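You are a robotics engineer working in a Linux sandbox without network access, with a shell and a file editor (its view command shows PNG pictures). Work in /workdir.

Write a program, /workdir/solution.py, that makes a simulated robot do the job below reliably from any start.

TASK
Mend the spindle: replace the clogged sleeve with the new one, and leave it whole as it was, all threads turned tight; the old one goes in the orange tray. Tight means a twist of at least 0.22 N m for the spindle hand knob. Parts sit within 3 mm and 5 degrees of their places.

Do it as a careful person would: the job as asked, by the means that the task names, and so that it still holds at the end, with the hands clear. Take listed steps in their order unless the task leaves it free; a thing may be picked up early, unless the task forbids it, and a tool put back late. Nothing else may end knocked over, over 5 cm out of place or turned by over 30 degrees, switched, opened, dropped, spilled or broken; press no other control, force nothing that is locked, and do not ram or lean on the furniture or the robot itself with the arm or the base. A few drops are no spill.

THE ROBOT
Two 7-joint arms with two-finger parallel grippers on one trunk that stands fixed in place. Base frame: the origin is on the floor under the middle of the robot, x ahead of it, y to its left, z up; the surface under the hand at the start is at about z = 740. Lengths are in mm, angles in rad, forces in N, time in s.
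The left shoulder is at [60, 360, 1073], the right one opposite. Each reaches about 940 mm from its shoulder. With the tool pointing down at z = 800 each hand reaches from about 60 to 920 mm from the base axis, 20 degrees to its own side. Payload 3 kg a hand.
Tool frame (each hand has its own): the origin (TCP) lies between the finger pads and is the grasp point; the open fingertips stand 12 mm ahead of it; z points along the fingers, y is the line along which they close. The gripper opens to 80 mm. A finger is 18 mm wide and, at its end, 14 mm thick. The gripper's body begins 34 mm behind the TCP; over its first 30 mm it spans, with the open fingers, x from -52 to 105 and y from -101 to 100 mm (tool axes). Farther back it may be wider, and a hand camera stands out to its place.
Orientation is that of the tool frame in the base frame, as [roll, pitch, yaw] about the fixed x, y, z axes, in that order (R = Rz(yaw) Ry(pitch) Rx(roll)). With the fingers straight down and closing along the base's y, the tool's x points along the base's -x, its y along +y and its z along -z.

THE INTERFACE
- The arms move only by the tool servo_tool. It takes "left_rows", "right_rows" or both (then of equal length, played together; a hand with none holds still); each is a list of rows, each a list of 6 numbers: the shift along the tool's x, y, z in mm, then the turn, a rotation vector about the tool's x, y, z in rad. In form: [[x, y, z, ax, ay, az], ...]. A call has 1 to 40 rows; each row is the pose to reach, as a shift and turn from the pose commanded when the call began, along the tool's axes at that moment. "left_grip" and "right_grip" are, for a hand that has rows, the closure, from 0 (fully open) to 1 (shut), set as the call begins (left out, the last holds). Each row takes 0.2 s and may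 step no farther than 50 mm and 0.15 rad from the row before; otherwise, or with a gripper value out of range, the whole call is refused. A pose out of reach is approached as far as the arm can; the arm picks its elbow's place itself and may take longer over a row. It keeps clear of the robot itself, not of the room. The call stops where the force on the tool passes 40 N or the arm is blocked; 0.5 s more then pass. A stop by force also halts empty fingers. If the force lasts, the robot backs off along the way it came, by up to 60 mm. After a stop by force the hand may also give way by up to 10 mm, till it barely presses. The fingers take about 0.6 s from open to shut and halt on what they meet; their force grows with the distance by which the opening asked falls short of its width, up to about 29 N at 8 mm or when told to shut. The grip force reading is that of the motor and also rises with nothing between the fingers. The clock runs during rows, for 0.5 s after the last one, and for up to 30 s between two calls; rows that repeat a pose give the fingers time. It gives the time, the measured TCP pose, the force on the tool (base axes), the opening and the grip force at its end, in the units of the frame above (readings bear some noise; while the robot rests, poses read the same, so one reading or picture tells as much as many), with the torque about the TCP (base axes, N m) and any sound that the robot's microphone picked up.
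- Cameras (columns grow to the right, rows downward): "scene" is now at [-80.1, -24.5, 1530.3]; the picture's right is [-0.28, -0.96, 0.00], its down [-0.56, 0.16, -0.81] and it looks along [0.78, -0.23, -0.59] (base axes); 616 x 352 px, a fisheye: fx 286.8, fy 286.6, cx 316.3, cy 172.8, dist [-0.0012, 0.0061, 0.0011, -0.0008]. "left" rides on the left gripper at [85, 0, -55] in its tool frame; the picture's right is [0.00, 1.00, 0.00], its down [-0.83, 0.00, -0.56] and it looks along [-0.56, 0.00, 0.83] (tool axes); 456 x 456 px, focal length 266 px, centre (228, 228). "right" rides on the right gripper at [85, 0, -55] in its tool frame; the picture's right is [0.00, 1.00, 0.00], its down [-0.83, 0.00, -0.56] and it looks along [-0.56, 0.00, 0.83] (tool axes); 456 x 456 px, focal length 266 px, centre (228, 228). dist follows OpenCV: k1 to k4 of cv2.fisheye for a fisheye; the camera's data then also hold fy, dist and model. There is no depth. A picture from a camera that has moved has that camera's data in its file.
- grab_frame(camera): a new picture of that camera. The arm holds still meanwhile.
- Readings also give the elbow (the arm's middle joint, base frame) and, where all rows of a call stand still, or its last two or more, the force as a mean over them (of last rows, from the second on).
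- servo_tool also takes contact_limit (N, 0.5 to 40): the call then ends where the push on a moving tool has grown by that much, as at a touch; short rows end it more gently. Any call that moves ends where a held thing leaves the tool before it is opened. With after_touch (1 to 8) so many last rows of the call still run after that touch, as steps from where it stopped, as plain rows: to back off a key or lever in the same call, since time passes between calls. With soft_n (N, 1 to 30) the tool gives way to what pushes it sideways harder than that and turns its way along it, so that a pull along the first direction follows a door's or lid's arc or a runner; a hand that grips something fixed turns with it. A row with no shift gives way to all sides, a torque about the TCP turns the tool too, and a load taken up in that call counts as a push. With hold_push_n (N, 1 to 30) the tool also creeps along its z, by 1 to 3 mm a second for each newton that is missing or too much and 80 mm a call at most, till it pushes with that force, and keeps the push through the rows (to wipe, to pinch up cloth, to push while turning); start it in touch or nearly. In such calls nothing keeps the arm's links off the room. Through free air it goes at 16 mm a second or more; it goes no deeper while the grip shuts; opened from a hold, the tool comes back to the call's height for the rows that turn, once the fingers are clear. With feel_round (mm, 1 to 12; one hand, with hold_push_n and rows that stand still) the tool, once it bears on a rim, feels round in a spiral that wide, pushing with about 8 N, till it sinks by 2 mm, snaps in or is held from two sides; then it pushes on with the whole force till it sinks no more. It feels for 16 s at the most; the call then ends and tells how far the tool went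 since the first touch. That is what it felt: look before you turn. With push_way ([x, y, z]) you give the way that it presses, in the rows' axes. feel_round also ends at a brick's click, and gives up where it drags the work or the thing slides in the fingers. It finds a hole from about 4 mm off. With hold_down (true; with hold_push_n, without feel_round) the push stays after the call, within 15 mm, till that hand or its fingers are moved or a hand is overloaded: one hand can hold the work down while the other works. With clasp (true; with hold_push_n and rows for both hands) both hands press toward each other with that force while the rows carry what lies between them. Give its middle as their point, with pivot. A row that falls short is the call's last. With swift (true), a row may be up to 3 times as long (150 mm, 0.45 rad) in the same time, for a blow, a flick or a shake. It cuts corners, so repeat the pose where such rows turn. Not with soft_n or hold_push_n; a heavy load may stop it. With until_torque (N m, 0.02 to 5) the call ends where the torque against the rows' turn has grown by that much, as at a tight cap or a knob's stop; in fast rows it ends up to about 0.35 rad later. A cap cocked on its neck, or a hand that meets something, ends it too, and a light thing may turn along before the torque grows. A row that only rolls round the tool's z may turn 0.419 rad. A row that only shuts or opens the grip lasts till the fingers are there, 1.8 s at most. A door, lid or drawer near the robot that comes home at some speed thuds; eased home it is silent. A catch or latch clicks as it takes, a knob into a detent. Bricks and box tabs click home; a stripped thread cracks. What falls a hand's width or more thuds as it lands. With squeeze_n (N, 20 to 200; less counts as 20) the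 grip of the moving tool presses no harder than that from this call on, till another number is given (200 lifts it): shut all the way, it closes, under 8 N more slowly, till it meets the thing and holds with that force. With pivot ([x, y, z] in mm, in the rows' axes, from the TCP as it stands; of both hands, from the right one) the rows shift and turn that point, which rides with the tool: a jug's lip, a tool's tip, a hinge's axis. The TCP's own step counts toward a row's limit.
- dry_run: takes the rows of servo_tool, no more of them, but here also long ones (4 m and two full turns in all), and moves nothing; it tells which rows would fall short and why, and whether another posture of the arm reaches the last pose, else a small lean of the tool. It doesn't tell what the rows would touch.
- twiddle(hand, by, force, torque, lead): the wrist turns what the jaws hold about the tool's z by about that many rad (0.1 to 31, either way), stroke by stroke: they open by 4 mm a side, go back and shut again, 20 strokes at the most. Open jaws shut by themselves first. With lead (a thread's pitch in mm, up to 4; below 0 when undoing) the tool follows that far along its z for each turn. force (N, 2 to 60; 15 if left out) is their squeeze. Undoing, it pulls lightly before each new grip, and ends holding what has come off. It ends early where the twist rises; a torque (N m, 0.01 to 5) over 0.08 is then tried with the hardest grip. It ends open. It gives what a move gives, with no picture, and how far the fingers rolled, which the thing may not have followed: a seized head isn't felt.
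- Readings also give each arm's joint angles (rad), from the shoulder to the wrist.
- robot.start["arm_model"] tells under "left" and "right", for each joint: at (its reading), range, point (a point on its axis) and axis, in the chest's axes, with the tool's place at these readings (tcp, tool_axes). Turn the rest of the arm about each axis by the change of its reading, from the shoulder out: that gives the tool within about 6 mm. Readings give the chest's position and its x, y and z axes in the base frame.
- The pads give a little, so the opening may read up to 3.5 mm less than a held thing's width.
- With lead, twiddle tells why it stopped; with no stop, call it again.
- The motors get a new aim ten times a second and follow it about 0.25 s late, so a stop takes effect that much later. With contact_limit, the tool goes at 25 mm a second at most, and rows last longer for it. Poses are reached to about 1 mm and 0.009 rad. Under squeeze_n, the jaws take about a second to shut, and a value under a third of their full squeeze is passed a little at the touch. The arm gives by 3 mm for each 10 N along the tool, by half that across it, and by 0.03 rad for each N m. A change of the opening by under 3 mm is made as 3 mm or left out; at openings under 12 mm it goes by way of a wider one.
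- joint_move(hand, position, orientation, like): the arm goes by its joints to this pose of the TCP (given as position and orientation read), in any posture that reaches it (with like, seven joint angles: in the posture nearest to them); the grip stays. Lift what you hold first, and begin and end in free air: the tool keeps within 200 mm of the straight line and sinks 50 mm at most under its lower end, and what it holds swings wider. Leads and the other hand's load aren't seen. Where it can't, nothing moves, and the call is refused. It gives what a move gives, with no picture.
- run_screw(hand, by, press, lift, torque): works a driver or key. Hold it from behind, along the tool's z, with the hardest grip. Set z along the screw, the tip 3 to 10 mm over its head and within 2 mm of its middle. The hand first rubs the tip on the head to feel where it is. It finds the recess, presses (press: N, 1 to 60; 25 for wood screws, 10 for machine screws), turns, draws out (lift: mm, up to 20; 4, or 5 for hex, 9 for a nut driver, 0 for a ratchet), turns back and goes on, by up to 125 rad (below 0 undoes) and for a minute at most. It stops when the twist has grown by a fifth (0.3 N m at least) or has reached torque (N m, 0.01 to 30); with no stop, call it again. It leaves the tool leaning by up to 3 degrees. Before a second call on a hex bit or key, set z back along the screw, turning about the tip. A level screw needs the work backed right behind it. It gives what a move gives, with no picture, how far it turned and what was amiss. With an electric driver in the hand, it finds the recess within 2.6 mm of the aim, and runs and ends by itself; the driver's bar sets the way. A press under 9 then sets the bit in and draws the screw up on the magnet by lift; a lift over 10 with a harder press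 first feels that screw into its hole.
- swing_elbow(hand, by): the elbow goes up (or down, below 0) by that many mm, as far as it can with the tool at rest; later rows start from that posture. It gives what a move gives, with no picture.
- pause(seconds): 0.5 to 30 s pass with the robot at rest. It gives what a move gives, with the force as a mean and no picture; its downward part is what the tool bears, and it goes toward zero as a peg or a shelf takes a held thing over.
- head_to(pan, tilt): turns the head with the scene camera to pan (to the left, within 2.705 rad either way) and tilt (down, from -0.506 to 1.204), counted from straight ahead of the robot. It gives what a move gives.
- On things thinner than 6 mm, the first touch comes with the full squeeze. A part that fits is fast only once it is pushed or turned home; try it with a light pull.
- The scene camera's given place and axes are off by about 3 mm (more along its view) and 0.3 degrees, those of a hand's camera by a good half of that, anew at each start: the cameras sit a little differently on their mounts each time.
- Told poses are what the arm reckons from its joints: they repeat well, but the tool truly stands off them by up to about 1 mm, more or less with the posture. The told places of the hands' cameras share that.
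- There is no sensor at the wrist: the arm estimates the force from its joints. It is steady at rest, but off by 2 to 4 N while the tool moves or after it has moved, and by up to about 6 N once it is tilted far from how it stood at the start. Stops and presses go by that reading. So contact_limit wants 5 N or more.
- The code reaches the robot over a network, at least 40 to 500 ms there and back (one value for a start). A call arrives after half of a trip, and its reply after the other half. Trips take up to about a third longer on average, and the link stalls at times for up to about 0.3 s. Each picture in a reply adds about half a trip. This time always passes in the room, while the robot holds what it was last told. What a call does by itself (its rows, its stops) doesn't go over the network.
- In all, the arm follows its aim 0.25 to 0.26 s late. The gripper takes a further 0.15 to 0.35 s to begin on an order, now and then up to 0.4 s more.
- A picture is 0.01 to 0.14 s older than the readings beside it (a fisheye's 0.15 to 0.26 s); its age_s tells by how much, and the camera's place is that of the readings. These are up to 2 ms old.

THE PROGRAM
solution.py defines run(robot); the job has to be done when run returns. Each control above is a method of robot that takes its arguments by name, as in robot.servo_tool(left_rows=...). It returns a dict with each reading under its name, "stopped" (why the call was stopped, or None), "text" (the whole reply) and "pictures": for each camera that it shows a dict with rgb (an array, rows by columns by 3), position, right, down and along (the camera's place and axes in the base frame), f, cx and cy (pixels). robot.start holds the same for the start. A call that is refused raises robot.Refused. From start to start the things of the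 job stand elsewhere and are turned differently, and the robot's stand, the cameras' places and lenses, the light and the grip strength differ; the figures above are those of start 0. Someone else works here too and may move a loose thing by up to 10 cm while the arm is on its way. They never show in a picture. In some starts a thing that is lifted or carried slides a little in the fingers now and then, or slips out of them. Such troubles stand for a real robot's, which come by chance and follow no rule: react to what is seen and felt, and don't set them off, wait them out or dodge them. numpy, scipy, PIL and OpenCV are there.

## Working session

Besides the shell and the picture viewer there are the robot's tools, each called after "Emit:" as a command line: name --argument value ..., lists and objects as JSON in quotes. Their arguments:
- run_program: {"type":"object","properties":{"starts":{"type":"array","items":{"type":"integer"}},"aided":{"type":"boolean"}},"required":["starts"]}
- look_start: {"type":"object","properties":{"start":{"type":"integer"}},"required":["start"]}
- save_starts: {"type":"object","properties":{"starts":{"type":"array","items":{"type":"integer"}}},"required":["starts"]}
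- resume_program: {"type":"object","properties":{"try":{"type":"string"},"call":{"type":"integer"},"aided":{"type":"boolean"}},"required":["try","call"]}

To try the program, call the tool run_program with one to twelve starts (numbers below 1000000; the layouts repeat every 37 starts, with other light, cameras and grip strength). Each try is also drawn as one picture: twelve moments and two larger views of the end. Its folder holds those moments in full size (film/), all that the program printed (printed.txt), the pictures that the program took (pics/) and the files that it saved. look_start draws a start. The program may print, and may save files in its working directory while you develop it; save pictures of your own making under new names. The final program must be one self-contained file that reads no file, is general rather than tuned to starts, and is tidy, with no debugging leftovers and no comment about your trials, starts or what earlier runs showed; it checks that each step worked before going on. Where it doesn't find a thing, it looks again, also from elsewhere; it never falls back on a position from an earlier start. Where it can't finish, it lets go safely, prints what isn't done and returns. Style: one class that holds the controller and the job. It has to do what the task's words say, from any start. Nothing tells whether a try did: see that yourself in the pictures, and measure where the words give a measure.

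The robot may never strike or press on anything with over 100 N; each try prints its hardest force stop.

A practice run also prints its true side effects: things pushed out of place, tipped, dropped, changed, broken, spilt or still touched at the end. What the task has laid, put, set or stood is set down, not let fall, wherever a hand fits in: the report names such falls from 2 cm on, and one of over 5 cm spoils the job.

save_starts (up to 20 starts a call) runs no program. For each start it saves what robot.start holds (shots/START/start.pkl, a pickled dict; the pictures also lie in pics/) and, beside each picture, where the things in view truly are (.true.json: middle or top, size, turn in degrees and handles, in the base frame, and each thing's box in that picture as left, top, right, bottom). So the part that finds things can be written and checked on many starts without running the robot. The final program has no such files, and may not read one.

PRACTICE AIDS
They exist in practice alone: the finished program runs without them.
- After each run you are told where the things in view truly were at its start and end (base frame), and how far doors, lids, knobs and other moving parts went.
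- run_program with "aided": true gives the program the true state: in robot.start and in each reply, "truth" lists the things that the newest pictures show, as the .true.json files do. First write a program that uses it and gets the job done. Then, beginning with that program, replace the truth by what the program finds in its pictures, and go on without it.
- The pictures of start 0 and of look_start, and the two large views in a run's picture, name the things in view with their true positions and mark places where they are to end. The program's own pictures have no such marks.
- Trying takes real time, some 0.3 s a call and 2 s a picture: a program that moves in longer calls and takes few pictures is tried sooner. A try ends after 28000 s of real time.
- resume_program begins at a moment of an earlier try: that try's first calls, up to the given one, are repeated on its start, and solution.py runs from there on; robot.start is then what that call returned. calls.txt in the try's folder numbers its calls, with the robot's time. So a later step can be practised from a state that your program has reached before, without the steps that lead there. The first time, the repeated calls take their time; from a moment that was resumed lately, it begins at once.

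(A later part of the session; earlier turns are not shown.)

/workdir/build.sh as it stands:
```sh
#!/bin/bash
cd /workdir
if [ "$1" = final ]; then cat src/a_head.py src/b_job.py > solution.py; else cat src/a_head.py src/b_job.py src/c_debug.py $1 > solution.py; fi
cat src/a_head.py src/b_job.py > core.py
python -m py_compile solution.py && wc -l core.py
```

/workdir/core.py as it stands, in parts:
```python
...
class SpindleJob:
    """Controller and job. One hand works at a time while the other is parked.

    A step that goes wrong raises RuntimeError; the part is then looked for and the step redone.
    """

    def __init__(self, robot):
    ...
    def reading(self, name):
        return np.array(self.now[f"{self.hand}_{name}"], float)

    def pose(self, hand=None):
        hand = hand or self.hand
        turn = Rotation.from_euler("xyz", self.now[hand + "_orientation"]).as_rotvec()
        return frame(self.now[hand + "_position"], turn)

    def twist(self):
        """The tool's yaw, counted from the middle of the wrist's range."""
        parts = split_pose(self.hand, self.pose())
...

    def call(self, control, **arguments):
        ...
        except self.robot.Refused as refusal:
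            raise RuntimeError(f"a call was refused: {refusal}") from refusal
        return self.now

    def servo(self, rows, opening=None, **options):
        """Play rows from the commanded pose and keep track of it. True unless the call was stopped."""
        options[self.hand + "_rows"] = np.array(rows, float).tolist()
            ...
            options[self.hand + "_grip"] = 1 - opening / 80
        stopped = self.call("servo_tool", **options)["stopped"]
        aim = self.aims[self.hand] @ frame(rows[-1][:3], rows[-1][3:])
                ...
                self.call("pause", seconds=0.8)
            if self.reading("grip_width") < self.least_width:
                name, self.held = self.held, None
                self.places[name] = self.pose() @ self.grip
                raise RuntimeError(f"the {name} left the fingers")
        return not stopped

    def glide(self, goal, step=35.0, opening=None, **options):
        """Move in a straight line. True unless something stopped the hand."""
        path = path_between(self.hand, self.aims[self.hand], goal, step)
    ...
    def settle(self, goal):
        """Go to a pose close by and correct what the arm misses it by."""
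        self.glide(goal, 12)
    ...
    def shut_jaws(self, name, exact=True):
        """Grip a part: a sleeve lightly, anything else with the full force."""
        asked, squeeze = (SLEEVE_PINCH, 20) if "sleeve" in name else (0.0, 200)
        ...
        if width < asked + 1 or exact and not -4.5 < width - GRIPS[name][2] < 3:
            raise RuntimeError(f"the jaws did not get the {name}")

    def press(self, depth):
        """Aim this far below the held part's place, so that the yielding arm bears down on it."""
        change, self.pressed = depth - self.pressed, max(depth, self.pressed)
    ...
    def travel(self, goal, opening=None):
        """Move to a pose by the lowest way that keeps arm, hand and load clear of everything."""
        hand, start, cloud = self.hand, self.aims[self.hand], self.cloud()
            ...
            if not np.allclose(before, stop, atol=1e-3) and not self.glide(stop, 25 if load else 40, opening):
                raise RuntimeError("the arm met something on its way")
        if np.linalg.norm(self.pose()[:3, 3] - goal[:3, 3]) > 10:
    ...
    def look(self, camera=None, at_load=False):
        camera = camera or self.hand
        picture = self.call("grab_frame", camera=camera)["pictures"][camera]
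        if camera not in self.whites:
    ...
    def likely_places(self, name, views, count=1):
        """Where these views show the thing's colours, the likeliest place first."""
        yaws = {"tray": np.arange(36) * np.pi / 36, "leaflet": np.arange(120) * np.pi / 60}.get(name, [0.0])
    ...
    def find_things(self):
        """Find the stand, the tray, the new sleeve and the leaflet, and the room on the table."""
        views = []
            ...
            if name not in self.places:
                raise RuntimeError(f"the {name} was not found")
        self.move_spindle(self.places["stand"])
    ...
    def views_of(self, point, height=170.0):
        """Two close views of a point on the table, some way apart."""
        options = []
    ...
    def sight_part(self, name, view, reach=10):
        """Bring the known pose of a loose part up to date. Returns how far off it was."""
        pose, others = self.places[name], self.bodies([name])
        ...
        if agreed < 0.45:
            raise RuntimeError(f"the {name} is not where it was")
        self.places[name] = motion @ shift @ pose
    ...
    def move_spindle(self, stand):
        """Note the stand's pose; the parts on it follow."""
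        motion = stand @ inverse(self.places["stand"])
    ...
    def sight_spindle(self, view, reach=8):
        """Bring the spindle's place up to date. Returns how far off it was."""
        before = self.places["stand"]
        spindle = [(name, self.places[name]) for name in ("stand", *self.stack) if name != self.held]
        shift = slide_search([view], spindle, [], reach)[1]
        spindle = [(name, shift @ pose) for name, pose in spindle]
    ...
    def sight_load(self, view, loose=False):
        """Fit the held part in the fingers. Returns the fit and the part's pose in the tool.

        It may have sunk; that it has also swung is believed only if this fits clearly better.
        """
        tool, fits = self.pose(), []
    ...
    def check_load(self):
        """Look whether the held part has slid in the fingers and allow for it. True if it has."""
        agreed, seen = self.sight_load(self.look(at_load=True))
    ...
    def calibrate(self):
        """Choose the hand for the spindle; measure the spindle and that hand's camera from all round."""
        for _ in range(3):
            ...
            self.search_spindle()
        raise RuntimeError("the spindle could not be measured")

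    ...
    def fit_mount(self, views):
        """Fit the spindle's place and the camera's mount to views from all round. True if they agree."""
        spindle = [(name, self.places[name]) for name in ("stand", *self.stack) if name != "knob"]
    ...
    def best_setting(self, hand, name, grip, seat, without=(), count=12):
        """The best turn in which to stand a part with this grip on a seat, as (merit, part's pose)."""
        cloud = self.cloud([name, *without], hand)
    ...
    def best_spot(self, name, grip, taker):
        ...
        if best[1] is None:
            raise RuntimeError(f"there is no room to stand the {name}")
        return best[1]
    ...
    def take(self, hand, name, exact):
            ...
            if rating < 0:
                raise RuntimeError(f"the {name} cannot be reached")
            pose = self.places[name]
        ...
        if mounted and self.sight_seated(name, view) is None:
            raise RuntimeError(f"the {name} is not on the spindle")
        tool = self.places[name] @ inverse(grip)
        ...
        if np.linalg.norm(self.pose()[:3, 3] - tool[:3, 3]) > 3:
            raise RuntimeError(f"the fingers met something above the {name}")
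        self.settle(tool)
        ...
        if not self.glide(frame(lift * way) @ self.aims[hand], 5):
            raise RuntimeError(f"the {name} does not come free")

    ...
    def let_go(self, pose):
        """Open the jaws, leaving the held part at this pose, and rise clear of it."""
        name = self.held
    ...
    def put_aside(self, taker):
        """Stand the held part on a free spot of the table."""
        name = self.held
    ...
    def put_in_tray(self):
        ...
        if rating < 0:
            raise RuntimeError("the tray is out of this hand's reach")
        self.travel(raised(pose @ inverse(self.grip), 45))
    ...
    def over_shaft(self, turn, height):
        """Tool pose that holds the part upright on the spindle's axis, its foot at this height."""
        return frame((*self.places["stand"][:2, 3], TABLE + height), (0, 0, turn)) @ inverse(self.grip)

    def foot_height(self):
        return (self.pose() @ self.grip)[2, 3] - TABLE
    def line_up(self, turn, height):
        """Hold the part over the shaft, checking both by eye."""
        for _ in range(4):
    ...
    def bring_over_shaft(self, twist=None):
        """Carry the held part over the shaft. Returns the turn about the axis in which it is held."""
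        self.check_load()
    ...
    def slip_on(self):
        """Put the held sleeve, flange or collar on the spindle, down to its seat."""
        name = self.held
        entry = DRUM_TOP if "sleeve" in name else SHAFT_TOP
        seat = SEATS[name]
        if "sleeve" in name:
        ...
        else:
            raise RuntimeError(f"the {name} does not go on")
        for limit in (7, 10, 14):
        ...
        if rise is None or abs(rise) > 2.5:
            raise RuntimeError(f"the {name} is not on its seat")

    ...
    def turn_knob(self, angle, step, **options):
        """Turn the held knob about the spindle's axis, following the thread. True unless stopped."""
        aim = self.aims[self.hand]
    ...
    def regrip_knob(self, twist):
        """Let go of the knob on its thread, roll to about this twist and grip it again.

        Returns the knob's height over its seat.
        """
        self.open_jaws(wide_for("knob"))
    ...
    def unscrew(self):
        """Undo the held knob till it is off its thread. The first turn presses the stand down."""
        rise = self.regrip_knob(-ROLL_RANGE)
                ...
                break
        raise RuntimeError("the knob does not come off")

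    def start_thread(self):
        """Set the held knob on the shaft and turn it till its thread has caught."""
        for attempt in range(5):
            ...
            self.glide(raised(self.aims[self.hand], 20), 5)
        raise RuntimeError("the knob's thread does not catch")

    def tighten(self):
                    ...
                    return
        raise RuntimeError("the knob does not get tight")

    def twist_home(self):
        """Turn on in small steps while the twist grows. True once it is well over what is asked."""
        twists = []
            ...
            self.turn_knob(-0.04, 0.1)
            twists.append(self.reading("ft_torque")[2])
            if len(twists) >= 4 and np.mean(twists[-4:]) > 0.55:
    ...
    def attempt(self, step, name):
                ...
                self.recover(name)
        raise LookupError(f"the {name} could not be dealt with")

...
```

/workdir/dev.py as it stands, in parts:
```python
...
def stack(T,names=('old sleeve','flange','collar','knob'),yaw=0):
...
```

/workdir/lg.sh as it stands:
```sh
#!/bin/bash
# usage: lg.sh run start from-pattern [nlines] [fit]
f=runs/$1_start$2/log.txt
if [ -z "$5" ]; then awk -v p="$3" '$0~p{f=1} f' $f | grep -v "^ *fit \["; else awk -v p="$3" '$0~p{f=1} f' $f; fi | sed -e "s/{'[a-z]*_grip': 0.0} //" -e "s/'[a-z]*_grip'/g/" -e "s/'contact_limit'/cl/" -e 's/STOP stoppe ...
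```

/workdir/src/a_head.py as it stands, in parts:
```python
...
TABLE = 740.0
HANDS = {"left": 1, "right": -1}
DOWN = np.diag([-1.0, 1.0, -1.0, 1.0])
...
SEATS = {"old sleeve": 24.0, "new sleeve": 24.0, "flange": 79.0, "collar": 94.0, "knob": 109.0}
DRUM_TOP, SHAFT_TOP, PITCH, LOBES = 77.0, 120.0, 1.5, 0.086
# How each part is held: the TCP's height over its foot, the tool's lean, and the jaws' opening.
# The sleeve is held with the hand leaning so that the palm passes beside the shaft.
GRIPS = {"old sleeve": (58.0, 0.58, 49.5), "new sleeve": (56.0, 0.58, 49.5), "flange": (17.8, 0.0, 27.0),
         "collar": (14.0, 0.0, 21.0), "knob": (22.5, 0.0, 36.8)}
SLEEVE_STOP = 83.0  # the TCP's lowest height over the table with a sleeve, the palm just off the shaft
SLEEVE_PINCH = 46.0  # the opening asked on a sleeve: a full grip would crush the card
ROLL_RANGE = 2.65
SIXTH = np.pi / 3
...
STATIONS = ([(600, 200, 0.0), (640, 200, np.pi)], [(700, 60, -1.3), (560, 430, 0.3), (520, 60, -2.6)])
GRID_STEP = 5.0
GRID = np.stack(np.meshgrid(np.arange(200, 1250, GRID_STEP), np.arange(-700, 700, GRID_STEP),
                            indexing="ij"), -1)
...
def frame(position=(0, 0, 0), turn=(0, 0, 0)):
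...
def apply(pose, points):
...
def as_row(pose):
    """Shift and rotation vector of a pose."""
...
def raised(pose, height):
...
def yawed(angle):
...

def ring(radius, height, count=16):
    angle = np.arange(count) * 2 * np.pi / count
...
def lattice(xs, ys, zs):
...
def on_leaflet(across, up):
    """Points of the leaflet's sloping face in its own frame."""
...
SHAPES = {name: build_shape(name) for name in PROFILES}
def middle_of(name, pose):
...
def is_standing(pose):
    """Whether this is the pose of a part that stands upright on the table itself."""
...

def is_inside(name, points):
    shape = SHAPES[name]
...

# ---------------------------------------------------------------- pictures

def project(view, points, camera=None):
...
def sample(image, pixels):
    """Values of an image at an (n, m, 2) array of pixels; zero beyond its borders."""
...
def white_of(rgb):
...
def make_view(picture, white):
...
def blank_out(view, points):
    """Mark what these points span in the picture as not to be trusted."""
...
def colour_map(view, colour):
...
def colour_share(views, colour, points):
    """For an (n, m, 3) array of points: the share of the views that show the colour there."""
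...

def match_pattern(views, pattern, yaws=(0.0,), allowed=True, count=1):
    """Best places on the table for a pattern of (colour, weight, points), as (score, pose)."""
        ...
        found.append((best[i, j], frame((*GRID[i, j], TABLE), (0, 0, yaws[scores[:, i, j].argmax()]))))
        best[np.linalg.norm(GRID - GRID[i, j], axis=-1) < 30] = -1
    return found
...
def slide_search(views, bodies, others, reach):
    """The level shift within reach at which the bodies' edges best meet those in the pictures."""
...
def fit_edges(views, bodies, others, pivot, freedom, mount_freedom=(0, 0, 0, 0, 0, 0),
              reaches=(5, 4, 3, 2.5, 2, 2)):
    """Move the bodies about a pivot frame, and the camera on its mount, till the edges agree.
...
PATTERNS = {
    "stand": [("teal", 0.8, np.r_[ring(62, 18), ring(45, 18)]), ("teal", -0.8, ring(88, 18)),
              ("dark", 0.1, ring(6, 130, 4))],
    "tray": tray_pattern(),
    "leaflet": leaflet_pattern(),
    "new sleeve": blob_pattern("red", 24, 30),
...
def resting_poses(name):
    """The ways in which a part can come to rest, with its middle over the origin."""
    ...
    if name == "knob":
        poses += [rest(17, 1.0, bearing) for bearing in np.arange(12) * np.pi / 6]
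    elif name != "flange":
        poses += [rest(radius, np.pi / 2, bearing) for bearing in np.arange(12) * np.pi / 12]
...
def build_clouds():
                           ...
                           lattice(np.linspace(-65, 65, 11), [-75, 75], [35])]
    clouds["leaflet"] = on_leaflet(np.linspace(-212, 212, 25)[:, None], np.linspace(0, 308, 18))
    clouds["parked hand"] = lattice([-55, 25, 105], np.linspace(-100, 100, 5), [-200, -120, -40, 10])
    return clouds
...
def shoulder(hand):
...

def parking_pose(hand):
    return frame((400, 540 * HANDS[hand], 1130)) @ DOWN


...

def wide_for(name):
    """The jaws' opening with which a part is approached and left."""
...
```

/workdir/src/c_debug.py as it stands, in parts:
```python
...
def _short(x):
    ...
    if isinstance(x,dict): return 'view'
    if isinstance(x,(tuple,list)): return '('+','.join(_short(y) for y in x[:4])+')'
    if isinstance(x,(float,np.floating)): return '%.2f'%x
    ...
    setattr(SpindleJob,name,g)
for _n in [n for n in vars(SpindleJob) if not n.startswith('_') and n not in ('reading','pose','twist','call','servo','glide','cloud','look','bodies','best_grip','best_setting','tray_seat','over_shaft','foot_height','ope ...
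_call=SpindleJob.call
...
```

View /workdir/runs/019_start28/film.png

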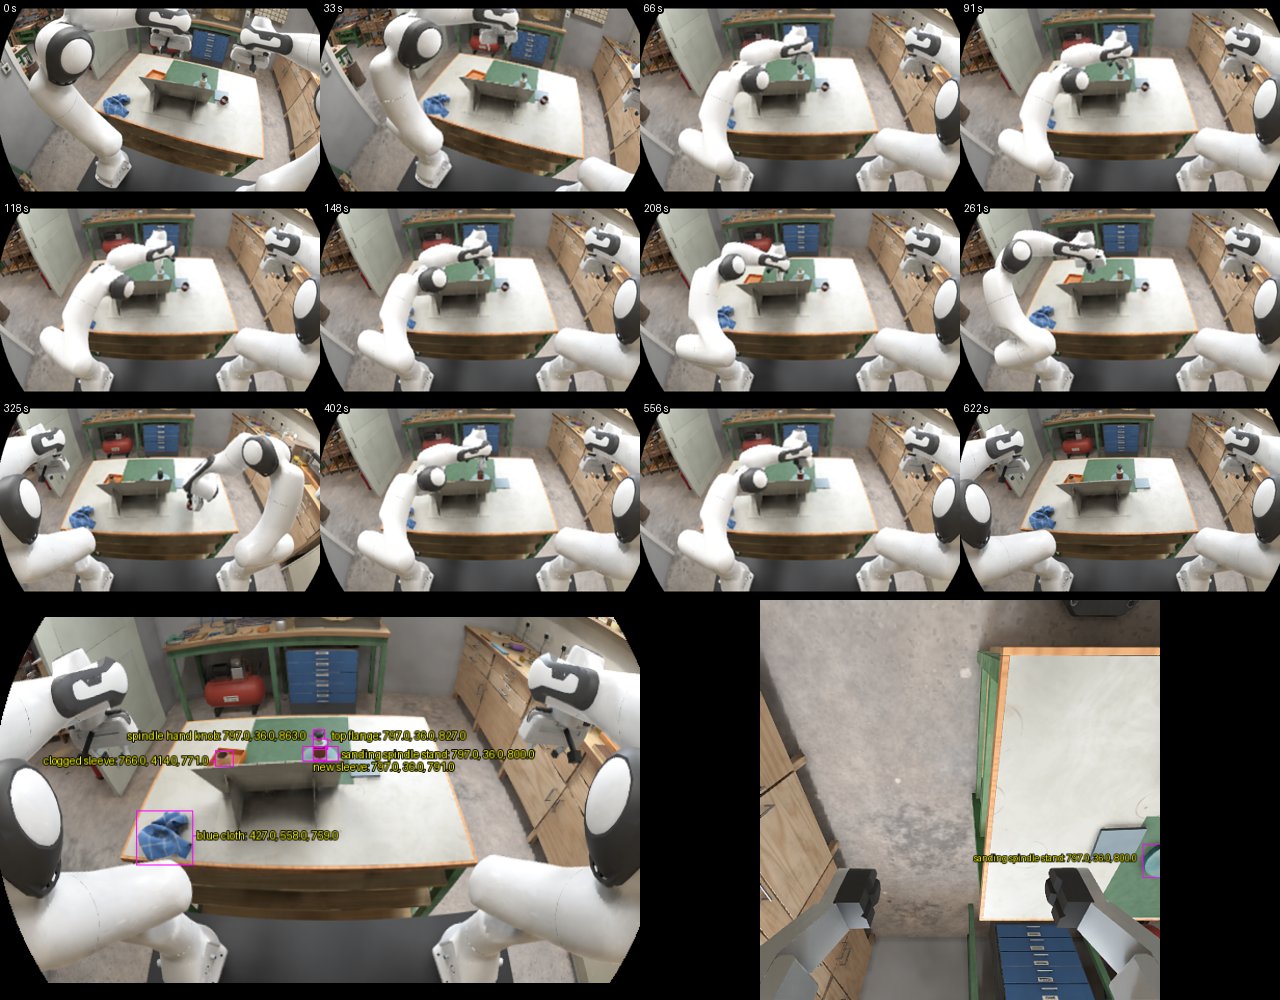

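```bash
cd /workdir && for s in 2 1 45 73 10 28; do echo "== $s"; cat runs/019_start$s/printed.txt | tail -8; done; cat shots/0/pics/*scene*.true.json 2>/dev/null | head -c 3000
```

```text
== 2
Trying again: the spindle is not as it was.
Trying again: the spindle is not as it was.
Trying again: the spindle is not as it was.
Trying again: the spindle is not as it was.
FAILED LookupError('the knob could not be dealt with')
cpu 16
== 1
Trying again: the old sleeve is not where it was.
Trying again: the old sleeve is not where it was.
Trying again: the tray is not where it was.
FAILED RuntimeError('something is in the way of the old sleeve')
cpu 20
== 45
Trying again: the spindle is not as it was.
Trying again: the spindle is not as it was.
Trying again: the spindle is not as it was.
Trying again: the knob is not where it was.
Trying again: the spindle is not as it was.
FAILED LookupError('the knob could not be dealt with')
cpu 29
== 73
Trying again: the flange sticks on the way down.
Trying again: the flange sticks on the way down.
Trying again: the knob is not on the shaft.
Trying again: the spindle is not as it was.
Trying again: the spindle is not as it was.
Trying again: the spindle is not as it was.
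FAILED LookupError('the knob could not be dealt with')
cpu 21
== 10
Trying again: the collar left the fingers.
Trying again: the flange is not where it was.
Trying again: the flange sticks on the way down.
Trying again: the collar cannot be reached.
FAILED RuntimeError('the arm fell short')
cpu 19
== 28
cpu 20
{"time_s": 0.0, "things": [{"name": "sanding spindle stand", "centre": [764.0, 162.0, 800.0], "size": [144.0, 144.0, 120.0], "yaw": 68.0, "tilt": 0, "foot_top_z": [740.0, 860.0], "box": [192, 206, 229, 237]}, {"name": "new sleeve", "centre": [631.0, -197.0, 773.0], "size": [51.0, 51.0, 55.0], "yaw": 127.0, "tilt": 14, "foot_top_z": [739.0, 806.0], "box": [298, 214, 315, 234]}, {"name": "top flange", "centre": [764.0, 162.0, 827.0], "size": [54.0, 54.0, 15.0], "yaw": 68.0, "tilt": 0, "foot_top_z": [819.0, 834.0], "box": [200, 202, 213, 212]}, {"name": "brass spacing collar", "centre": [764.0, 162.0, 842.0], "size": [22.0, 22.0, 15.0], "yaw": 68.0, "tilt": 0, "foot_top_z": [834.0, 849.0]}, {"name": "spindle hand knob", "centre": [764.0, 162.0, 863.0], "size": [37.0, 43.0, 27.0], "yaw": 68.0, "tilt": 0, "foot_top_z": [849.0, 876.0], "box": [197, 192, 210, 203]}, {"name": "clogged sleeve", "centre": [764.0, 162.0, 791.0], "size": [51.0, 51.0, 55.0], "yaw": 68.0, "tilt": 0, "foot_top_z": [764.0, 819.0], "box": [201, 208, 216, 223]}, {"name": "scrap tray", "top": [762.0, 412.0, 744.0], "size": [124.0, 144.0], "yaw": 118.0}, {"name": "spindle leaflet", "centre": [429.0, 5.0, 873.0], "size": [420.0, 193.0, 265.0], "yaw": 78.0, "tilt": 0, "foot_top_z": [740.0, 1005.0], "box": [165, 237, 334, 319]}, {"name": "orange tray", "centre": [762.0, 412.0, 757.0], "size": [130.0, 150.0, 35.0], "yaw": 118.0, "tilt": 0, "foot_top_z": [740.0, 775.0], "box": [132, 208, 175, 252]}, {"name":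 "blue cloth", "centre": [377.0, 558.0, 759.0], "corners": [[457.0, 592.0, 760.0], [275.0, 602.0, 741.0], [287.0, 457.0, 741.0], [461.0, 507.0, 753.0]], "top_z": 804.0, "own_corners": [[423.0, 511.0, 741.0], [466.0, 582.0, 759.0], [284.0, 601.0, 741.0], [287.0, 457.0, 741.0]], "lies_open": 0.27, "box": [67, 279, 141, 360]}]}
```

```bash
cd /workdir && for s in 2 45 73 28; do echo "== $s"; W=150 ./lg.sh 019 $s "start_thread" 60 | grep -E "^#[0-9]+ t|knob_is_free" | sed -n 5,14p; done; echo; W=150 ./lg.sh 019 73 "mount flange" 70 | grep -E "cl: (6|7|10|14)"
```

```text
== 2
#347 t575 r 2r  [591.7, -48.0, 886.8] tw 2.65 F [1.5, 1.7, 1.4] Tz 0.09 w 36.7 29.7  
#348 t576 r 1r  [592.3, -48.3, 887.6] tw 2.66 F [1.4, 2.0, 1.5] Tz -0.01 w 36.7 29.9  
#351 t578 r 1r  [592.4, -48.4, 887.4] tw 2.66 F [1.7, 1.8, 1.5] Tz 0.0 w 36.7 30.2  
#352 t579 r 1r  [591.5, -48.4, 887.4] tw 2.65 F [1.9, 1.5, 1.2] Tz 0.1 w 36.7 30.2  
#353 t582 r 9r {cl: 6} [591.8, -48.0, 880.9] tw 2.64 F [2.7, 1.0, 5.2] Tz 0.17 w 36.7 29.7  
#354 t583 r 1r  [591.8, -48.0, 880.8] tw 2.65 F [3.1, -1.1, 13.6] Tz 0.24 w 36.7 30.4  
#355 t591 r 38r  [591.7, -47.8, 879.2] tw -2.65 F [-2.3, -0.1, 9.4] Tz 0.1 w 36.7 30.3  
#356 t592 r 1r  [591.7, -47.8, 879.2] tw -2.65 F [0.0, 2.2, 3.3] Tz 0.12 w 36.7 29.6  
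> knob_is_free 
#357 t594 r 2r  [591.7, -47.8, 879.2] tw -2.65 F [2.5, 3.1, -3.8] Tz 0.12 w 36.7 30.0  
== 45
#349 t609 l 1r  [704.2, 72.4, 907.2] tw 2.65 F [2.5, 0.0, 0.9] Tz -0.01 w 36.7 32.4  
#350 t610 l 1r  [704.1, 71.2, 907.1] tw 2.66 F [2.4, 0.3, 0.4] Tz -0.01 w 36.7 31.8  
#352 t613 l 2r  [704.6, 71.7, 932.4] tw 2.65 F [1.1, 1.0, 1.1] Tz 0.13 w 36.7 31.7  
#353 t618 l 20r  [772.8, 128.8, 932.1] tw -0.06 F [1.8, 0.7, 0.9] Tz 0.25 w 36.7 32.0  
#354 t621 l 11r  [809.4, 159.7, 931.7] tw -1.56 F [1.2, -1.0, -0.2] Tz 0.19 w 36.7 32.2  
#355 t623 l 6r  [809.3, 159.3, 792.0] tw -1.57 F [2.2, 0.8, 0.7] Tz 0.17 w 36.7 31.7  
#358 t626 l 5r {cl: 8} [809.9, 158.8, 767.9] tw -1.57 F [3.0, 0.6, 0.0] Tz 0.1 w 36.7 32.1  
#359 t629 l 6r {cl: 6} [810.0, 158.8, 762.2] tw -1.57 F [0.4, 0.2, 3.6] Tz 0.04 w 36.7 31.3  
#360 t630 l 1r {g: 0.24} [810.0, 159.1, 761.2] tw -1.57 F [1.0, -0.1, 1.2] Tz 0.03 w 60.7 0.1  
#361 t632 l 4r  [810.1, 159.8, 806.4] tw -1.57 F [4.5, 0.9, -0.7] Tz 0.06 w 60.7 0.0  
== 73
#440 t578 l 1r  [630.4, 77.2, 888.2] tw 2.65 F [-1.5, -2.2, 0.4] Tz 0.13 w 36.7 35.6  
#441 t580 l 9r {cl: 6} [629.9, 76.8, 881.0] tw 2.64 F [-0.6, -0.4, -0.4] Tz -0.16 w 36.7 35.9 STOP9 touch
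#442 t581 l pause {'seconds': 0.8} [629.9, 76.8, 881.0] tw 2.64 F [-0.7, -0.5, -0.3] Tz -0.15 w 36.7 36.2  
#443 t582 l 1r  [629.9, 76.8, 881.0] tw 2.64 F [-2.9, 0.7, 6.1] Tz -0.16 w 36.7 36.1  
#444 t590 l 38r  [629.5, 76.6, 879.6] tw -2.65 F [-4.9, 1.1, 6.3] Tz -0.07 w 36.7 36.0  
#445 t591 l 1r  [629.5, 76.6, 879.6] tw -2.65 F [-2.8, -0.4, 0.1] Tz -0.08 w 36.7 36.3  
> knob_is_free 
#446 t592 l 2r  [629.5, 76.6, 879.6] tw -2.65 F [-2.1, -1.8, -10.3] Tz -0.07 w 36.7 36.1  
#447 t593 l 2r  [629.5, 76.6, 879.6] tw -2.65 F [-5.2, 0.1, -1.7] Tz -0.08 w 36.7 36.5  
< knob_is_free False
== 28
#348 t476 l 2r  [791.9, 29.2, 886.3] tw 2.64 F [0.7, -0.7, 0.1] Tz 0.0 w 36.7 34.6  
#351 t477 l 1r  [792.0, 29.3, 886.3] tw 2.64 F [0.7, 0.3, -0.4] Tz -0.05 w 36.7 34.1  
#352 t478 l 1r  [790.8, 28.4, 886.1] tw 2.65 F [0.8, 1.5, -0.5] Tz 0.15 w 36.7 34.0  
#353 t479 l 1r  [790.9, 28.6, 887.3] tw 2.65 F [1.1, 0.8, -0.7] Tz 0.09 w 36.7 34.4  
#354 t480 l 1r  [791.9, 28.4, 887.0] tw 2.65 F [-0.3, 0.5, 0.3] Tz 0.01 w 36.7 33.9  
#355 t481 l 1r  [791.8, 28.2, 885.8] tw 2.65 F [0.1, -0.2, -1.3] Tz 0.16 w 36.7 34.4  
#356 t483 l 9r {cl: 6} [791.4, 29.2, 879.9] tw 2.65 F [-4.2, 3.2, 0.7] Tz 0.12 w 36.7 33.7 STOP8 touch
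#357 t484 l pause {'seconds': 0.8} [791.4, 29.2, 879.9] tw 2.65 F [-4.1, 3.2, 0.7] Tz 0.13 w 36.7 34.4  
#358 t485 l 1r  [791.4, 29.1, 879.9] tw 2.65 F [-3.8, 4.2, 4.4] Tz 0.13 w 36.7 34.4  
#359 t493 l 38r  [792.2, 29.5, 878.8] tw -2.65 F [-1.5, 4.8, 4.5] Tz 0.18 w 36.7 33.7  

#284 t392 l 10r {cl: 6} [629.6, 76.3, 872.6] tw -0.06 F [0.1, -0.4, -1.5] Tz 0.01 w 27.4 36.1  
#285 t394 l 12r {cl: 7} [629.5, 76.2, 864.1] tw -0.06 F [0.8, -0.6, -0.8] Tz -0.08 w 27.4 36.2 STOP5 touch
#287 t396 l 10r {cl: 10} [629.7, 76.2, 864.0] tw -0.06 F [0.6, -1.3, -0.8] Tz -0.11 w 27.4 36.1 STOP3 touch
#289 t399 l 10r {cl: 14} [629.7, 76.2, 863.9] tw -0.06 F [-0.3, -0.9, -0.4] Tz -0.2 w 27.4 36.1 STOP4 touch
```

```bash
cd /workdir && cp src/a_head.py src/a_old.bak && cp src/b_job.py src/b_old.bak && python - <<'EOF'
import re
p='src/a_head.py'; s=open(p).read()

s=s.replace('''SLEEVE_STOP = 83.0''','''FINGER_FLOORS = {"old sleeve": (42, 30), "new sleeve": (42, 30), "flange": (5.8,), "collar": (2,), "knob": (10.5,)}
SLEEVE_STOP = 83.0''')
s=s.replace('''# The sleeve is held with the hand leaning so that the palm passes beside the shaft.
''','''# The sleeve is held with the hand leaning so that the palm passes beside the shaft.
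# The floors are the heights over a part's foot down to which the fingertips may reach in other holds.
''')

s=s.replace('''        poses += [rest(17, 1.0, bearing) for bearing in np.arange(12) * np.pi / 6]
''','''        poses += [rest(17.5, tilt, bearing) for tilt in (1.0, np.pi / 2) for bearing in np.arange(12) * np.pi / 6]
''')

s=s.replace('''    clouds["leaflet"] = on_leaflet(np.linspace(-212, 212, 25)[:, None], np.linspace(0, 308, 18))
''','''    across = np.linspace(-212, 212, 25)
    clouds["leaflet"] = np.r_[on_leaflet(across[:, None], np.linspace(0, 308, 18)),
                              lattice(across[::2], np.linspace(-60, 96, 5), [3]),
                              lattice(across[::2], [75], np.linspace(40, 200, 5))]
''')

s=s.replace('''def parking_pose(hand):
    return frame((400, 540 * HANDS[hand], 1130)) @ DOWN
''','''def other_hand(hand):
    return "right" if hand == "left" else "left"


def parking_pose(hand):
    return frame((400, 540 * HANDS[hand], 1130)) @ DOWN


def meeting_pose(hand, back, lean, roll):
    """Pose this far to the hand's own side of the place where the two hands meet, leaning toward it."""
    side = HANDS[hand]
    return frame((480, back * side, 1150), (-lean * side, 0, 0)) @ yawed(roll * side) @ DOWN
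''')

i=s.index('def wide_for(name):')
s=s[:i]+'''# ---------------------------------------------------------------- holds

def hold_at(height, lean):
    """Pose of the tool in a part's frame, with the jaws closing along the part's x."""
    return frame((0, 0, height), (0, 0, np.pi / 2)) @ frame(turn=(0, lean, 0)) @ DOWN


def build_holds(name):
    """Every hold in which a part can be picked up and then stood on the table."""
    holds = [hold_at(floor + 12 * np.cos(lean) + 10 * abs(np.sin(lean)), lean)
             for floor in FINGER_FLOORS[name] for lean in (0, 0.3, -0.3, 0.55, 0.8, 1.0)]
    if name == "collar":
        holds += [frame((0, 6, 0)) @ hold for hold in holds[-2:]]
    if name == "knob":
        holds += [yawed(SIXTH / 2) @ hold for hold in holds[-3:]]
    return [hold for hold in holds if clears_table(raised(hold, TABLE), 80)]


# The hold for work at the spindle, the holds for carrying, and those for a part that lies on its head.
EXACT = {name: [hold_at(*grip[:2])] for name, grip in GRIPS.items()}
LOOSE = {name: EXACT[name] + build_holds(name) for name in GRIPS}
UPTURNED = {"knob": [frame((0, 0, -2))], "flange": [frame((0, 0, 1))]}


def is_upturned(name, pose):
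    return name in UPTURNED and pose[2, 2] < -0.5


def wide_for(name, pose=None):
    """The jaws' opening with which a part is approached and left."""
    return 80.0 if pose is not None and is_upturned(name, pose) else GRIPS[name][2] + 24
'''
open(p,'w').write(s)
EOF
cat > src/b_job.py <<'EOF'


# ---------------------------------------------------------------- the job

class SpindleJob:
    """Controller and job. One hand works at a time while the other is parked.

    A step that goes wrong raises RuntimeError; things are then looked for anew and the step is
    redone. LookupError ends the job.
    """

    def __init__(self, robot):
        self.robot = robot
        self.now = robot.start
        self.hand = self.main = "left"  # the hand that moves, and the one that works at the spindle
        self.aims = {hand: self.pose(hand) for hand in HANDS}
        self.mounts = {camera: np.eye(4) for camera in (*HANDS, "scene")}
        self.whites = {}
        self.places = {}
        self.stack = ["old sleeve", "flange", "collar", "knob"]  # what is on the spindle, from below
        self.held = self.grip = self.grip_bias = None
        self.least_width = self.pressed = 0.0
        self.free = self.mat = None  # for each cell of the grid, how far it lies inside these areas
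        self.table = True
        self.tight_height = SEATS["knob"]

    # ------------------------------------------------------------ readings and moves

    def reading(self, name):
        return np.array(self.now[f"{self.hand}_{name}"], float)

    def pose(self, hand=None):
        hand = hand or self.hand
        turn = Rotation.from_euler("xyz", self.now[hand + "_orientation"]).as_rotvec()
        return frame(self.now[hand + "_position"], turn)

    def twist(self):
        """The tool's yaw, counted from the middle of the wrist's range."""
        parts = split_pose(self.hand, self.pose())
        return parts[5] - middle_yaw(self.hand, parts[:3])

    def foot_height(self):
        """Height of the held part's foot over the table."""
        return (self.pose() @ self.grip)[2, 3] - TABLE

    def call(self, control, **arguments):
        try:
            self.now = {**self.now, **getattr(self.robot, control)(**arguments)}
        except self.robot.Refused as refusal:
            raise RuntimeError(f"a call was refused: {refusal}") from refusal
        return self.now

    def servo(self, rows, opening=None, **options):
        """Play rows from the commanded pose and keep track of it. True unless the call was stopped."""
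        options[self.hand + "_rows"] = np.array(rows, float).tolist()
        if opening is not None:
            options[self.hand + "_grip"] = 1 - opening / 80
        stopped = self.call("servo_tool", **options)["stopped"]
        aim = self.aims[self.hand] @ frame(rows[-1][:3], rows[-1][3:])
        miss = as_row(inverse(aim) @ self.pose())
        give = 2.2 + 0.35 * np.linalg.norm(self.reading("force")) + self.pressed
        adrift = np.linalg.norm(miss[:3]) > give or np.linalg.norm(miss[3:]) > 0.05
        self.aims[self.hand] = self.pose() if stopped or adrift else aim
        if stopped:
            self.pressed = 0.0
        if self.held:
            if stopped:
                self.call("pause", seconds=0.8)
            if self.reading("grip_width") < self.least_width:
                name, self.held = self.held, None
                self.places[name] = self.pose() @ self.grip
                raise RuntimeError(f"the {name} left the fingers")
        return not stopped

    def glide(self, goal, step=35.0, opening=None, **options):
        """Move in a straight line. True unless something stopped the hand."""
        path = path_between(self.hand, self.aims[self.hand], goal, step)
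        while path:
            back = inverse(self.aims[self.hand])
            rows = [as_row(back @ pose) for pose in path[:38]]
            rows = rows[:20] if max(np.linalg.norm(row[3:]) for row in rows) > 2.5 else rows
            if not self.servo(rows, opening, **options):
                return False
            path = path[len(rows):] and path_between(self.hand, self.aims[self.hand], goal, step)
        return True

    def rise(self, height, step=12.0):
        return self.glide(within_reach(self.hand, raised(self.aims[self.hand], max(height, 0))), step)

    def settle(self, goal):
        """Go to a pose close by and correct what the arm misses it by."""
        self.glide(goal, 12)
        for _ in range(4):
            miss = as_row(inverse(goal) @ self.pose())
            if np.linalg.norm(miss[:3]) < 0.6 and np.linalg.norm(miss[3:5]) < 0.005:
                break
            self.aims[self.hand] = goal @ frame(0.7 * miss[:3], 0.7 * miss[3:])
            self.glide(goal, 12)

    def open_jaws(self, opening):
        self.held = None
        self.servo([np.zeros(6)], opening)

    def shut_jaws(self, name, exact=True):
        """Grip a part: a sleeve lightly, anything else with the full force."""
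        asked, squeeze = (SLEEVE_PINCH, 20) if "sleeve" in name else (0.0, 200)
        self.servo([np.zeros(6)], asked, squeeze_n=squeeze)
        width = self.reading("grip_width")
        self.least_width = (asked + min(width, GRIPS[name][2])) / 2
        if width < asked + 1 or exact and not -4.5 < width - GRIPS[name][2] < 3:
            raise RuntimeError(f"the jaws did not get the {name}")

    def press(self, depth):
        """Aim this far below the held part's place, so that the yielding arm bears down on it."""
        change, self.pressed = depth - self.pressed, max(depth, self.pressed)
        if change and self.glide(raised(self.aims[self.hand], -change), 4):
            self.pressed = depth

    def comes_free(self):
        """Pull lightly at the held part: one that is fast holds the hand back."""
        rest, height, load = self.aims[self.hand], self.pose()[2, 3], self.reading("force")[2]
        self.glide(raised(rest, 3.5), 1.8)
        risen, pull = self.pose()[2, 3] - height, load - self.reading("force")[2]
        free = risen - 0.3 * pull > 1.0
        if not free:
            self.glide(rest, 3.5)
        return free

    def cloud(self, without=(), hand=None):
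        """Points on everything that a hand has to keep clear of."""
        things = {**self.places, "parked hand": parking_pose(other_hand(hand or self.hand))}
        return np.concatenate([apply(pose, CLOUDS[name]) for name, pose in things.items()
                               if name != self.held and name not in without])

    def travel(self, goal):
        """Move to a pose by the lowest way that keeps arm, hand and load clear of everything."""
        hand, start, cloud = self.hand, self.aims[self.hand], self.cloud()
        load = (self.held, self.grip) if self.held else None
        width = self.reading("grip_width") if load else 80
        ends = [(end[:3, 3], clearance(hand, end, cloud, width, load)[0]) for end in (start, goal)]

        def spare(pose):
            needed = min(30, *(gap + 0.25 * np.linalg.norm(pose[:3, 3] - end) for end, gap in ends))
            return clearance(hand, pose, cloud, width, load)[0] - needed + 3

        routes = []
        lowest = max(start[2, 3], goal[2, 3]) if load else max(min(start[2, 3], goal[2, 3]), TABLE + 95)
        for level in np.arange(min(lowest, 1160), 1161, 25):
            stops = [within_reach(hand, raised(end, max(0, level - end[2, 3]))) for end in (start, goal)]
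            stops = [start, *stops, goal]
            worst = min(spare(pose) for a, b in zip(stops, stops[1:]) for pose in path_between(hand, a, b, 15))
            routes.append((min(worst, 0), -level, stops))
            if worst >= 0:
                break
        stops = max(routes, key=lambda route: route[:2])[2]
        step, opening = (25, None) if load else (40, 80)
        for before, stop in zip(stops, stops[1:]):
            if not np.allclose(before, stop, atol=1e-3) and not self.glide(stop, step, opening):
                raise RuntimeError("the arm met something on its way")
        if np.linalg.norm(self.pose()[:3, 3] - goal[:3, 3]) > 10:
            raise RuntimeError("the arm fell short")

    def use(self, hand):
        if hand != self.hand:
            self.travel(parking_pose(self.hand))
            self.hand = hand

    # ------------------------------------------------------------ looking over the table

    def look(self, camera=None, at_load=False):
        """A new view, with the fingers blanked out, and the held part too unless it is wanted."""
        camera = camera or self.hand
        picture = self.call("grab_frame", camera=camera)["pictures"][camera]
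        if camera not in self.whites:
            self.whites[camera] = white_of(picture["rgb"])
        view = make_view(picture, self.whites[camera])
        view["pose"] = view["pose"] @ self.mounts[camera]
        view["open"][[0, -1]] = view["open"][:, [0, -1]] = 0
        if camera in HANDS:
            view["open"][-16:] = 0
            jaw = self.reading("grip_width") / 2
            for side in (-1, 1):
                pad = lattice([-9, 9], side * (jaw + np.array([1, 15])), [-10, 10])
                shank = np.r_[lattice([-11, 11], side * (jaw + np.array([4, 18])), [0]),
                              lattice([-14, 14], side * (jaw + np.array([5, 42])), [-45])]
                blank_out(view, apply(self.pose(), pad))
                blank_out(view, apply(self.pose(), shank))
            if self.held and not at_load:
                blank_out(view, apply(self.pose() @ self.grip, CLOUDS[self.held]))
        return view

    def bodies(self, without=()):
        return [(name, pose) for name, pose in self.places.items()
                if name in SHAPES and name != self.held and name not in without]

    def lookers(self):
        """The hands that are free to go and look, the moving one first."""
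        return [self.hand] if self.held else [self.hand, other_hand(self.hand)]

    def survey(self, stations):
        """Views of the table from high up by the hands, and one by the head."""
        views = []
        for hand in self.lookers():
            self.use(hand)
            for x, y, yaw in stations:
                self.travel(frame((x, y * HANDS[hand], 1130), (0, 0, yaw * HANDS[hand])) @ DOWN)
                views.append(self.look())
        self.travel(parking_pose(self.hand))
        self.call("head_to", pan=0.0, tilt=0.85)
        return views + [self.look("scene")]

    def views_of(self, point, height=170.0):
        """Two close views of a point on the table, some way apart."""
        options = []
        for hand in self.lookers():
            cloud = self.cloud(hand=hand)
            for level in (height, height + 80, min(height + 200, 400)):
                for yaw in np.arange(8) * np.pi / 4:
                    above = frame((*point[:2], TABLE + level), (0, 0, yaw)) @ DOWN
                    wanted = [above @ frame((0, side, 0)) for side in (-45, 45)]
                    pair = [within_reach(hand, pose) for pose in wanted]
                    rating = min(merit(hand, pose, cloud, 80) - 0.3 * np.linalg.norm(pose - ideal)
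                                 for pose, ideal in zip(pair, wanted))
                    options.append((rating - 0.1 * level + 8 * (hand == self.hand), hand, pair))
        _, hand, pair = max(options, key=lambda option: option[0])
        self.use(hand)
        views = []
        for pose in pair:
            self.travel(pose)
            views.append(self.look())
        return views

    def likely_places(self, name, views, count=1, allowed=True):
        """Where these views show the thing's colours, the likeliest place first."""
        yaws = {"tray": np.arange(36) * np.pi / 36, "leaflet": np.arange(120) * np.pi / 60}.get(name, [0.0])
        reach = np.min([grid_distance(shoulder(hand)) for hand in HANDS], 0)
        allowed = allowed & self.table & (reach < (1200 if name == "leaflet" else 960))
        if name in SEATS and "leaflet" in self.places:
            local = apply(inverse(self.places["leaflet"]), np.dstack([GRID, 0 * reach]))
            allowed &= (np.abs(local[..., 0]) > 215) | (local[..., 1] < -96) | (local[..., 1] > 400)
        least = {"stand": 0.35, "tray": 0.4, "leaflet": 0.24}.get(name, 0.08)
        return [pose for score, pose in match_pattern(views, PATTERNS[name], yaws, allowed, count)
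                if score > least]

    def candidates(self, name, last, count=1):
        """Yield places where the thing may be: first round where it was last, then all over the table."""
        views = self.views_of(last, 300)
        yield from self.likely_places(name, views, count, grid_distance(last) < 160)
        for stations in STATIONS:
            views += self.survey(stations)
            yield from self.likely_places(name, views, count)
        raise LookupError(f"the {name} was not found")

    def find_things(self):
        """Find the stand, the tray, the new sleeve and the leaflet, and the room on the table."""
        views = []
        for stations in STATIONS:
            views += self.survey(stations)
            for name in ("leaflet", "stand", "tray", "new sleeve"):
                for pose in self.likely_places(name, views):
                    self.places[name] = pose
            if len(self.places) == 4:
                break
        for name in ("stand", "tray"):
            if name not in self.places:
                raise LookupError(f"the {name} was not found")
        self.move_spindle(self.places["stand"])
        for view in views:
            for name in ("stand", "leaflet"):
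                if name in self.places:
                    blank_out(view, apply(self.places[name], CLOUDS[name]))
        level = np.dstack([GRID, np.full(GRID.shape[:2], TABLE)])
        mat, bare = (colour_share(views, colour, level)[0] for colour in ("mat", "white"))
        _, patches = cv2.connectedComponents((cv2.blur(mat + bare, (2, 2)) > 0.5).astype(np.uint8), None, 4)
        near = grid_distance(self.places["stand"][:3, 3]) < 200
        table = patches == np.argmax(np.bincount(patches[near], minlength=2)[1:]) + 1
        self.free, self.mat = (cv2.distanceTransform(area.astype(np.uint8), cv2.DIST_L2, 5) * GRID_STEP
                               for area in (table, table & (mat > bare)))
        outline = cv2.convexHull(cv2.findNonZero(table.astype(np.uint8)))
        self.table = cv2.fillConvexPoly(np.zeros(table.shape, np.uint8), outline, 1) > 0

    def search_tray(self):
        self.places["tray"] = next(self.candidates("tray", self.places["tray"][:3, 3]))

    def search_stand(self):
        stand = self.places["stand"]
        self.move_spindle(frame(next(self.candidates("stand", stand[:3, 3]))[:3, 3] - stand[:3, 3]) @ stand)

    def search_part(self, name):
        """Find a loose part anew and measure how it rests."""
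        last = middle_of(name, self.places.pop(name, self.places["stand"]))[:3, 3]
        if self.locate(name, last):
            return
        tried = [last]
        for place in self.candidates(name, last, 3):
            if min(np.linalg.norm((place[:3, 3] - point)[:2]) for point in tried) > 15:
                tried.append(place[:3, 3])
                if self.locate(name, tried[-1]):
                    return

    # ------------------------------------------------------------ measuring by eye

    def locate(self, name, point):
        """Fit a part, however it may rest, near a point. True if it is there."""
        views, others, trials = self.views_of(point), self.bodies([name]), []
        for rest in resting_poses(name):
            pose = frame((*point[:2], TABLE)) @ rest
            score, shift = slide_search(views, [(name, pose)], others, 22)
            trials.append((score, shift @ pose))
        fits, spin = [], 0.3 * (name == "knob")
        for _, pose in sorted(trials, key=lambda trial: -trial[0])[:6]:
            agreed, motion, _ = fit_edges(views, [(name, pose)], others, middle_of(name, pose),
                                          (6, 6, 6, 0.2, 0.2, spin))
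            fits.append((agreed, motion @ pose))
        agreed, pose = max(fits, key=lambda fit: fit[0])
        if agreed < 0.5 or not shows_colour(views, name, pose):
            return False
        if pose[2, 2] > 0.99 and abs(pose[2, 3] - TABLE) < 4:
            upright = frame((*pose[:2, 3], TABLE), (0, 0, np.arctan2(pose[1, 0], pose[0, 0])))
            rival, motion, _ = fit_edges(views, [(name, upright)], others, upright, (3, 3, 0, 0, 0, spin))
            pose = motion @ upright if rival > agreed - 0.08 else pose
        self.places[name] = pose
        return True

    def sight_part(self, name, view):
        """Bring the known pose of a loose part up to date. Returns how far off it was."""
        pose, others = self.places[name], self.bodies([name])
        shift = slide_search([view], [(name, pose)], others, 10)[1]
        loose = 0.0 if is_standing(pose) else 1.0
        freedom = (3, 3, 0.5 * loose, 0.02 * loose, 0.02 * loose, 0.2 * (name == "knob"))
        agreed, motion, _ = fit_edges([view], [(name, shift @ pose)], others,
                                      middle_of(name, shift @ pose), freedom)
        if agreed < 0.45:
            raise RuntimeError(f"the {name} is not where it was")
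        self.places[name] = motion @ shift @ pose
        return np.linalg.norm(self.places[name][:3, 3] - pose[:3, 3])

    def move_spindle(self, stand):
        """Note the stand's pose; the parts on it follow."""
        motion = stand @ inverse(self.places["stand"])
        self.places["stand"] = stand
        for name in self.stack:
            known = self.places.get(name)
            self.places[name] = raised(stand, SEATS[name]) if known is None else motion @ known

    def sight_spindle(self, view, reach=8, doubtful=None):
        """Bring the spindle's place up to date. Returns how far off it was.

        The knob and a doubtful part only count as hiding what lies under them.
        """
        before, sure, cover = self.places["stand"], [], []
        for name in ("stand", *self.stack):
            if name != self.held:
                (cover if name in ("knob", doubtful) else sure).append((name, self.places[name]))
        shift = slide_search([view], sure, cover, reach)[1]
        sure, cover = ([(name, shift @ pose) for name, pose in group] for group in (sure, cover))
        agreed, motion, _ = fit_edges([view], sure, cover, shift @ before, (3, 3, 0, 0, 0, 0))
        if agreed < 0.45:
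            raise RuntimeError("the spindle is not where it was")
        self.move_spindle(motion @ shift @ before)
        return np.linalg.norm(self.places["stand"][:3, 3] - before[:3, 3])

    def sight_mounted(self, name, view, anywhere=False):
        """Measure a part on the spindle, near its known height or anywhere along the shaft.

        Returns its height over its seat, or None if it is not there.
        """
        stand, others = self.places["stand"], self.bodies([name])
        heights = self.places[name][2, 3] - TABLE + np.array([-2, 0, 2])
        if anywhere:
            heights = np.arange(SEATS[name], entry_height(name) + 1, 2)
        sideways, spin, turns = (0.3, 0.3, np.arange(8) * SIXTH / 8) if name == "knob" else (1.5, 0.0, [0.0])
        pose = max((raised(stand, height) @ yawed(turn) for height in heights for turn in turns),
                   key=lambda start: slide_search([view], [(name, start)], others, 0)[0])
        agreed, motion, _ = fit_edges([view], [(name, pose)], others, pose, (sideways, sideways, 2, 0, 0, spin))
        pose = motion @ pose
        offset = pose[:3, 3] - stand[:3, 3]
        if agreed < 0.4 or np.hypot(*offset[:2]) > 2.5 or anywhere and not shows_colour([view], name, pose):
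            return None
        self.places[name] = pose
        return offset[2] - SEATS[name]

    def sight_load(self, view, loose=False):
        """Fit the held part in the fingers. Returns the fit and the part's pose in the tool.

        It may have sunk; that it has also swung is believed only if this fits clearly better.
        """
        tool, fits = self.pose(), []
        seen = tool @ self.grip_bias @ self.grip
        level = frame(tool[:3, 3]) @ yawed(np.arctan2(tool[1, 1], tool[0, 1]) - np.pi / 2)
        for sunk, swing in [(0, None), (4, None), (8, None), (12, None),
                            (0, 0), (3, 0.15), (3, -0.15), (3, 0.3), (3, -0.3)]:
            start = raised(level @ frame(turn=(0, swing or 0, 0)) @ inverse(level) @ seen, -sunk)
            stiff = swing is None and not loose
            freedom = (0.15, 0.3, 3, 0.002, 0.002, 0) if stiff else (2, 1, 3, 0.003, 0.1, 0)
            agreed, motion, _ = fit_edges([view], [(self.held, start)], [], level, freedom)
            fits.append((agreed + 0.06 * stiff - 0.003 * sunk, inverse(tool) @ motion @ start))
            if agreed > 0.66:
                break
        return max(fits, key=lambda fit: fit[0])
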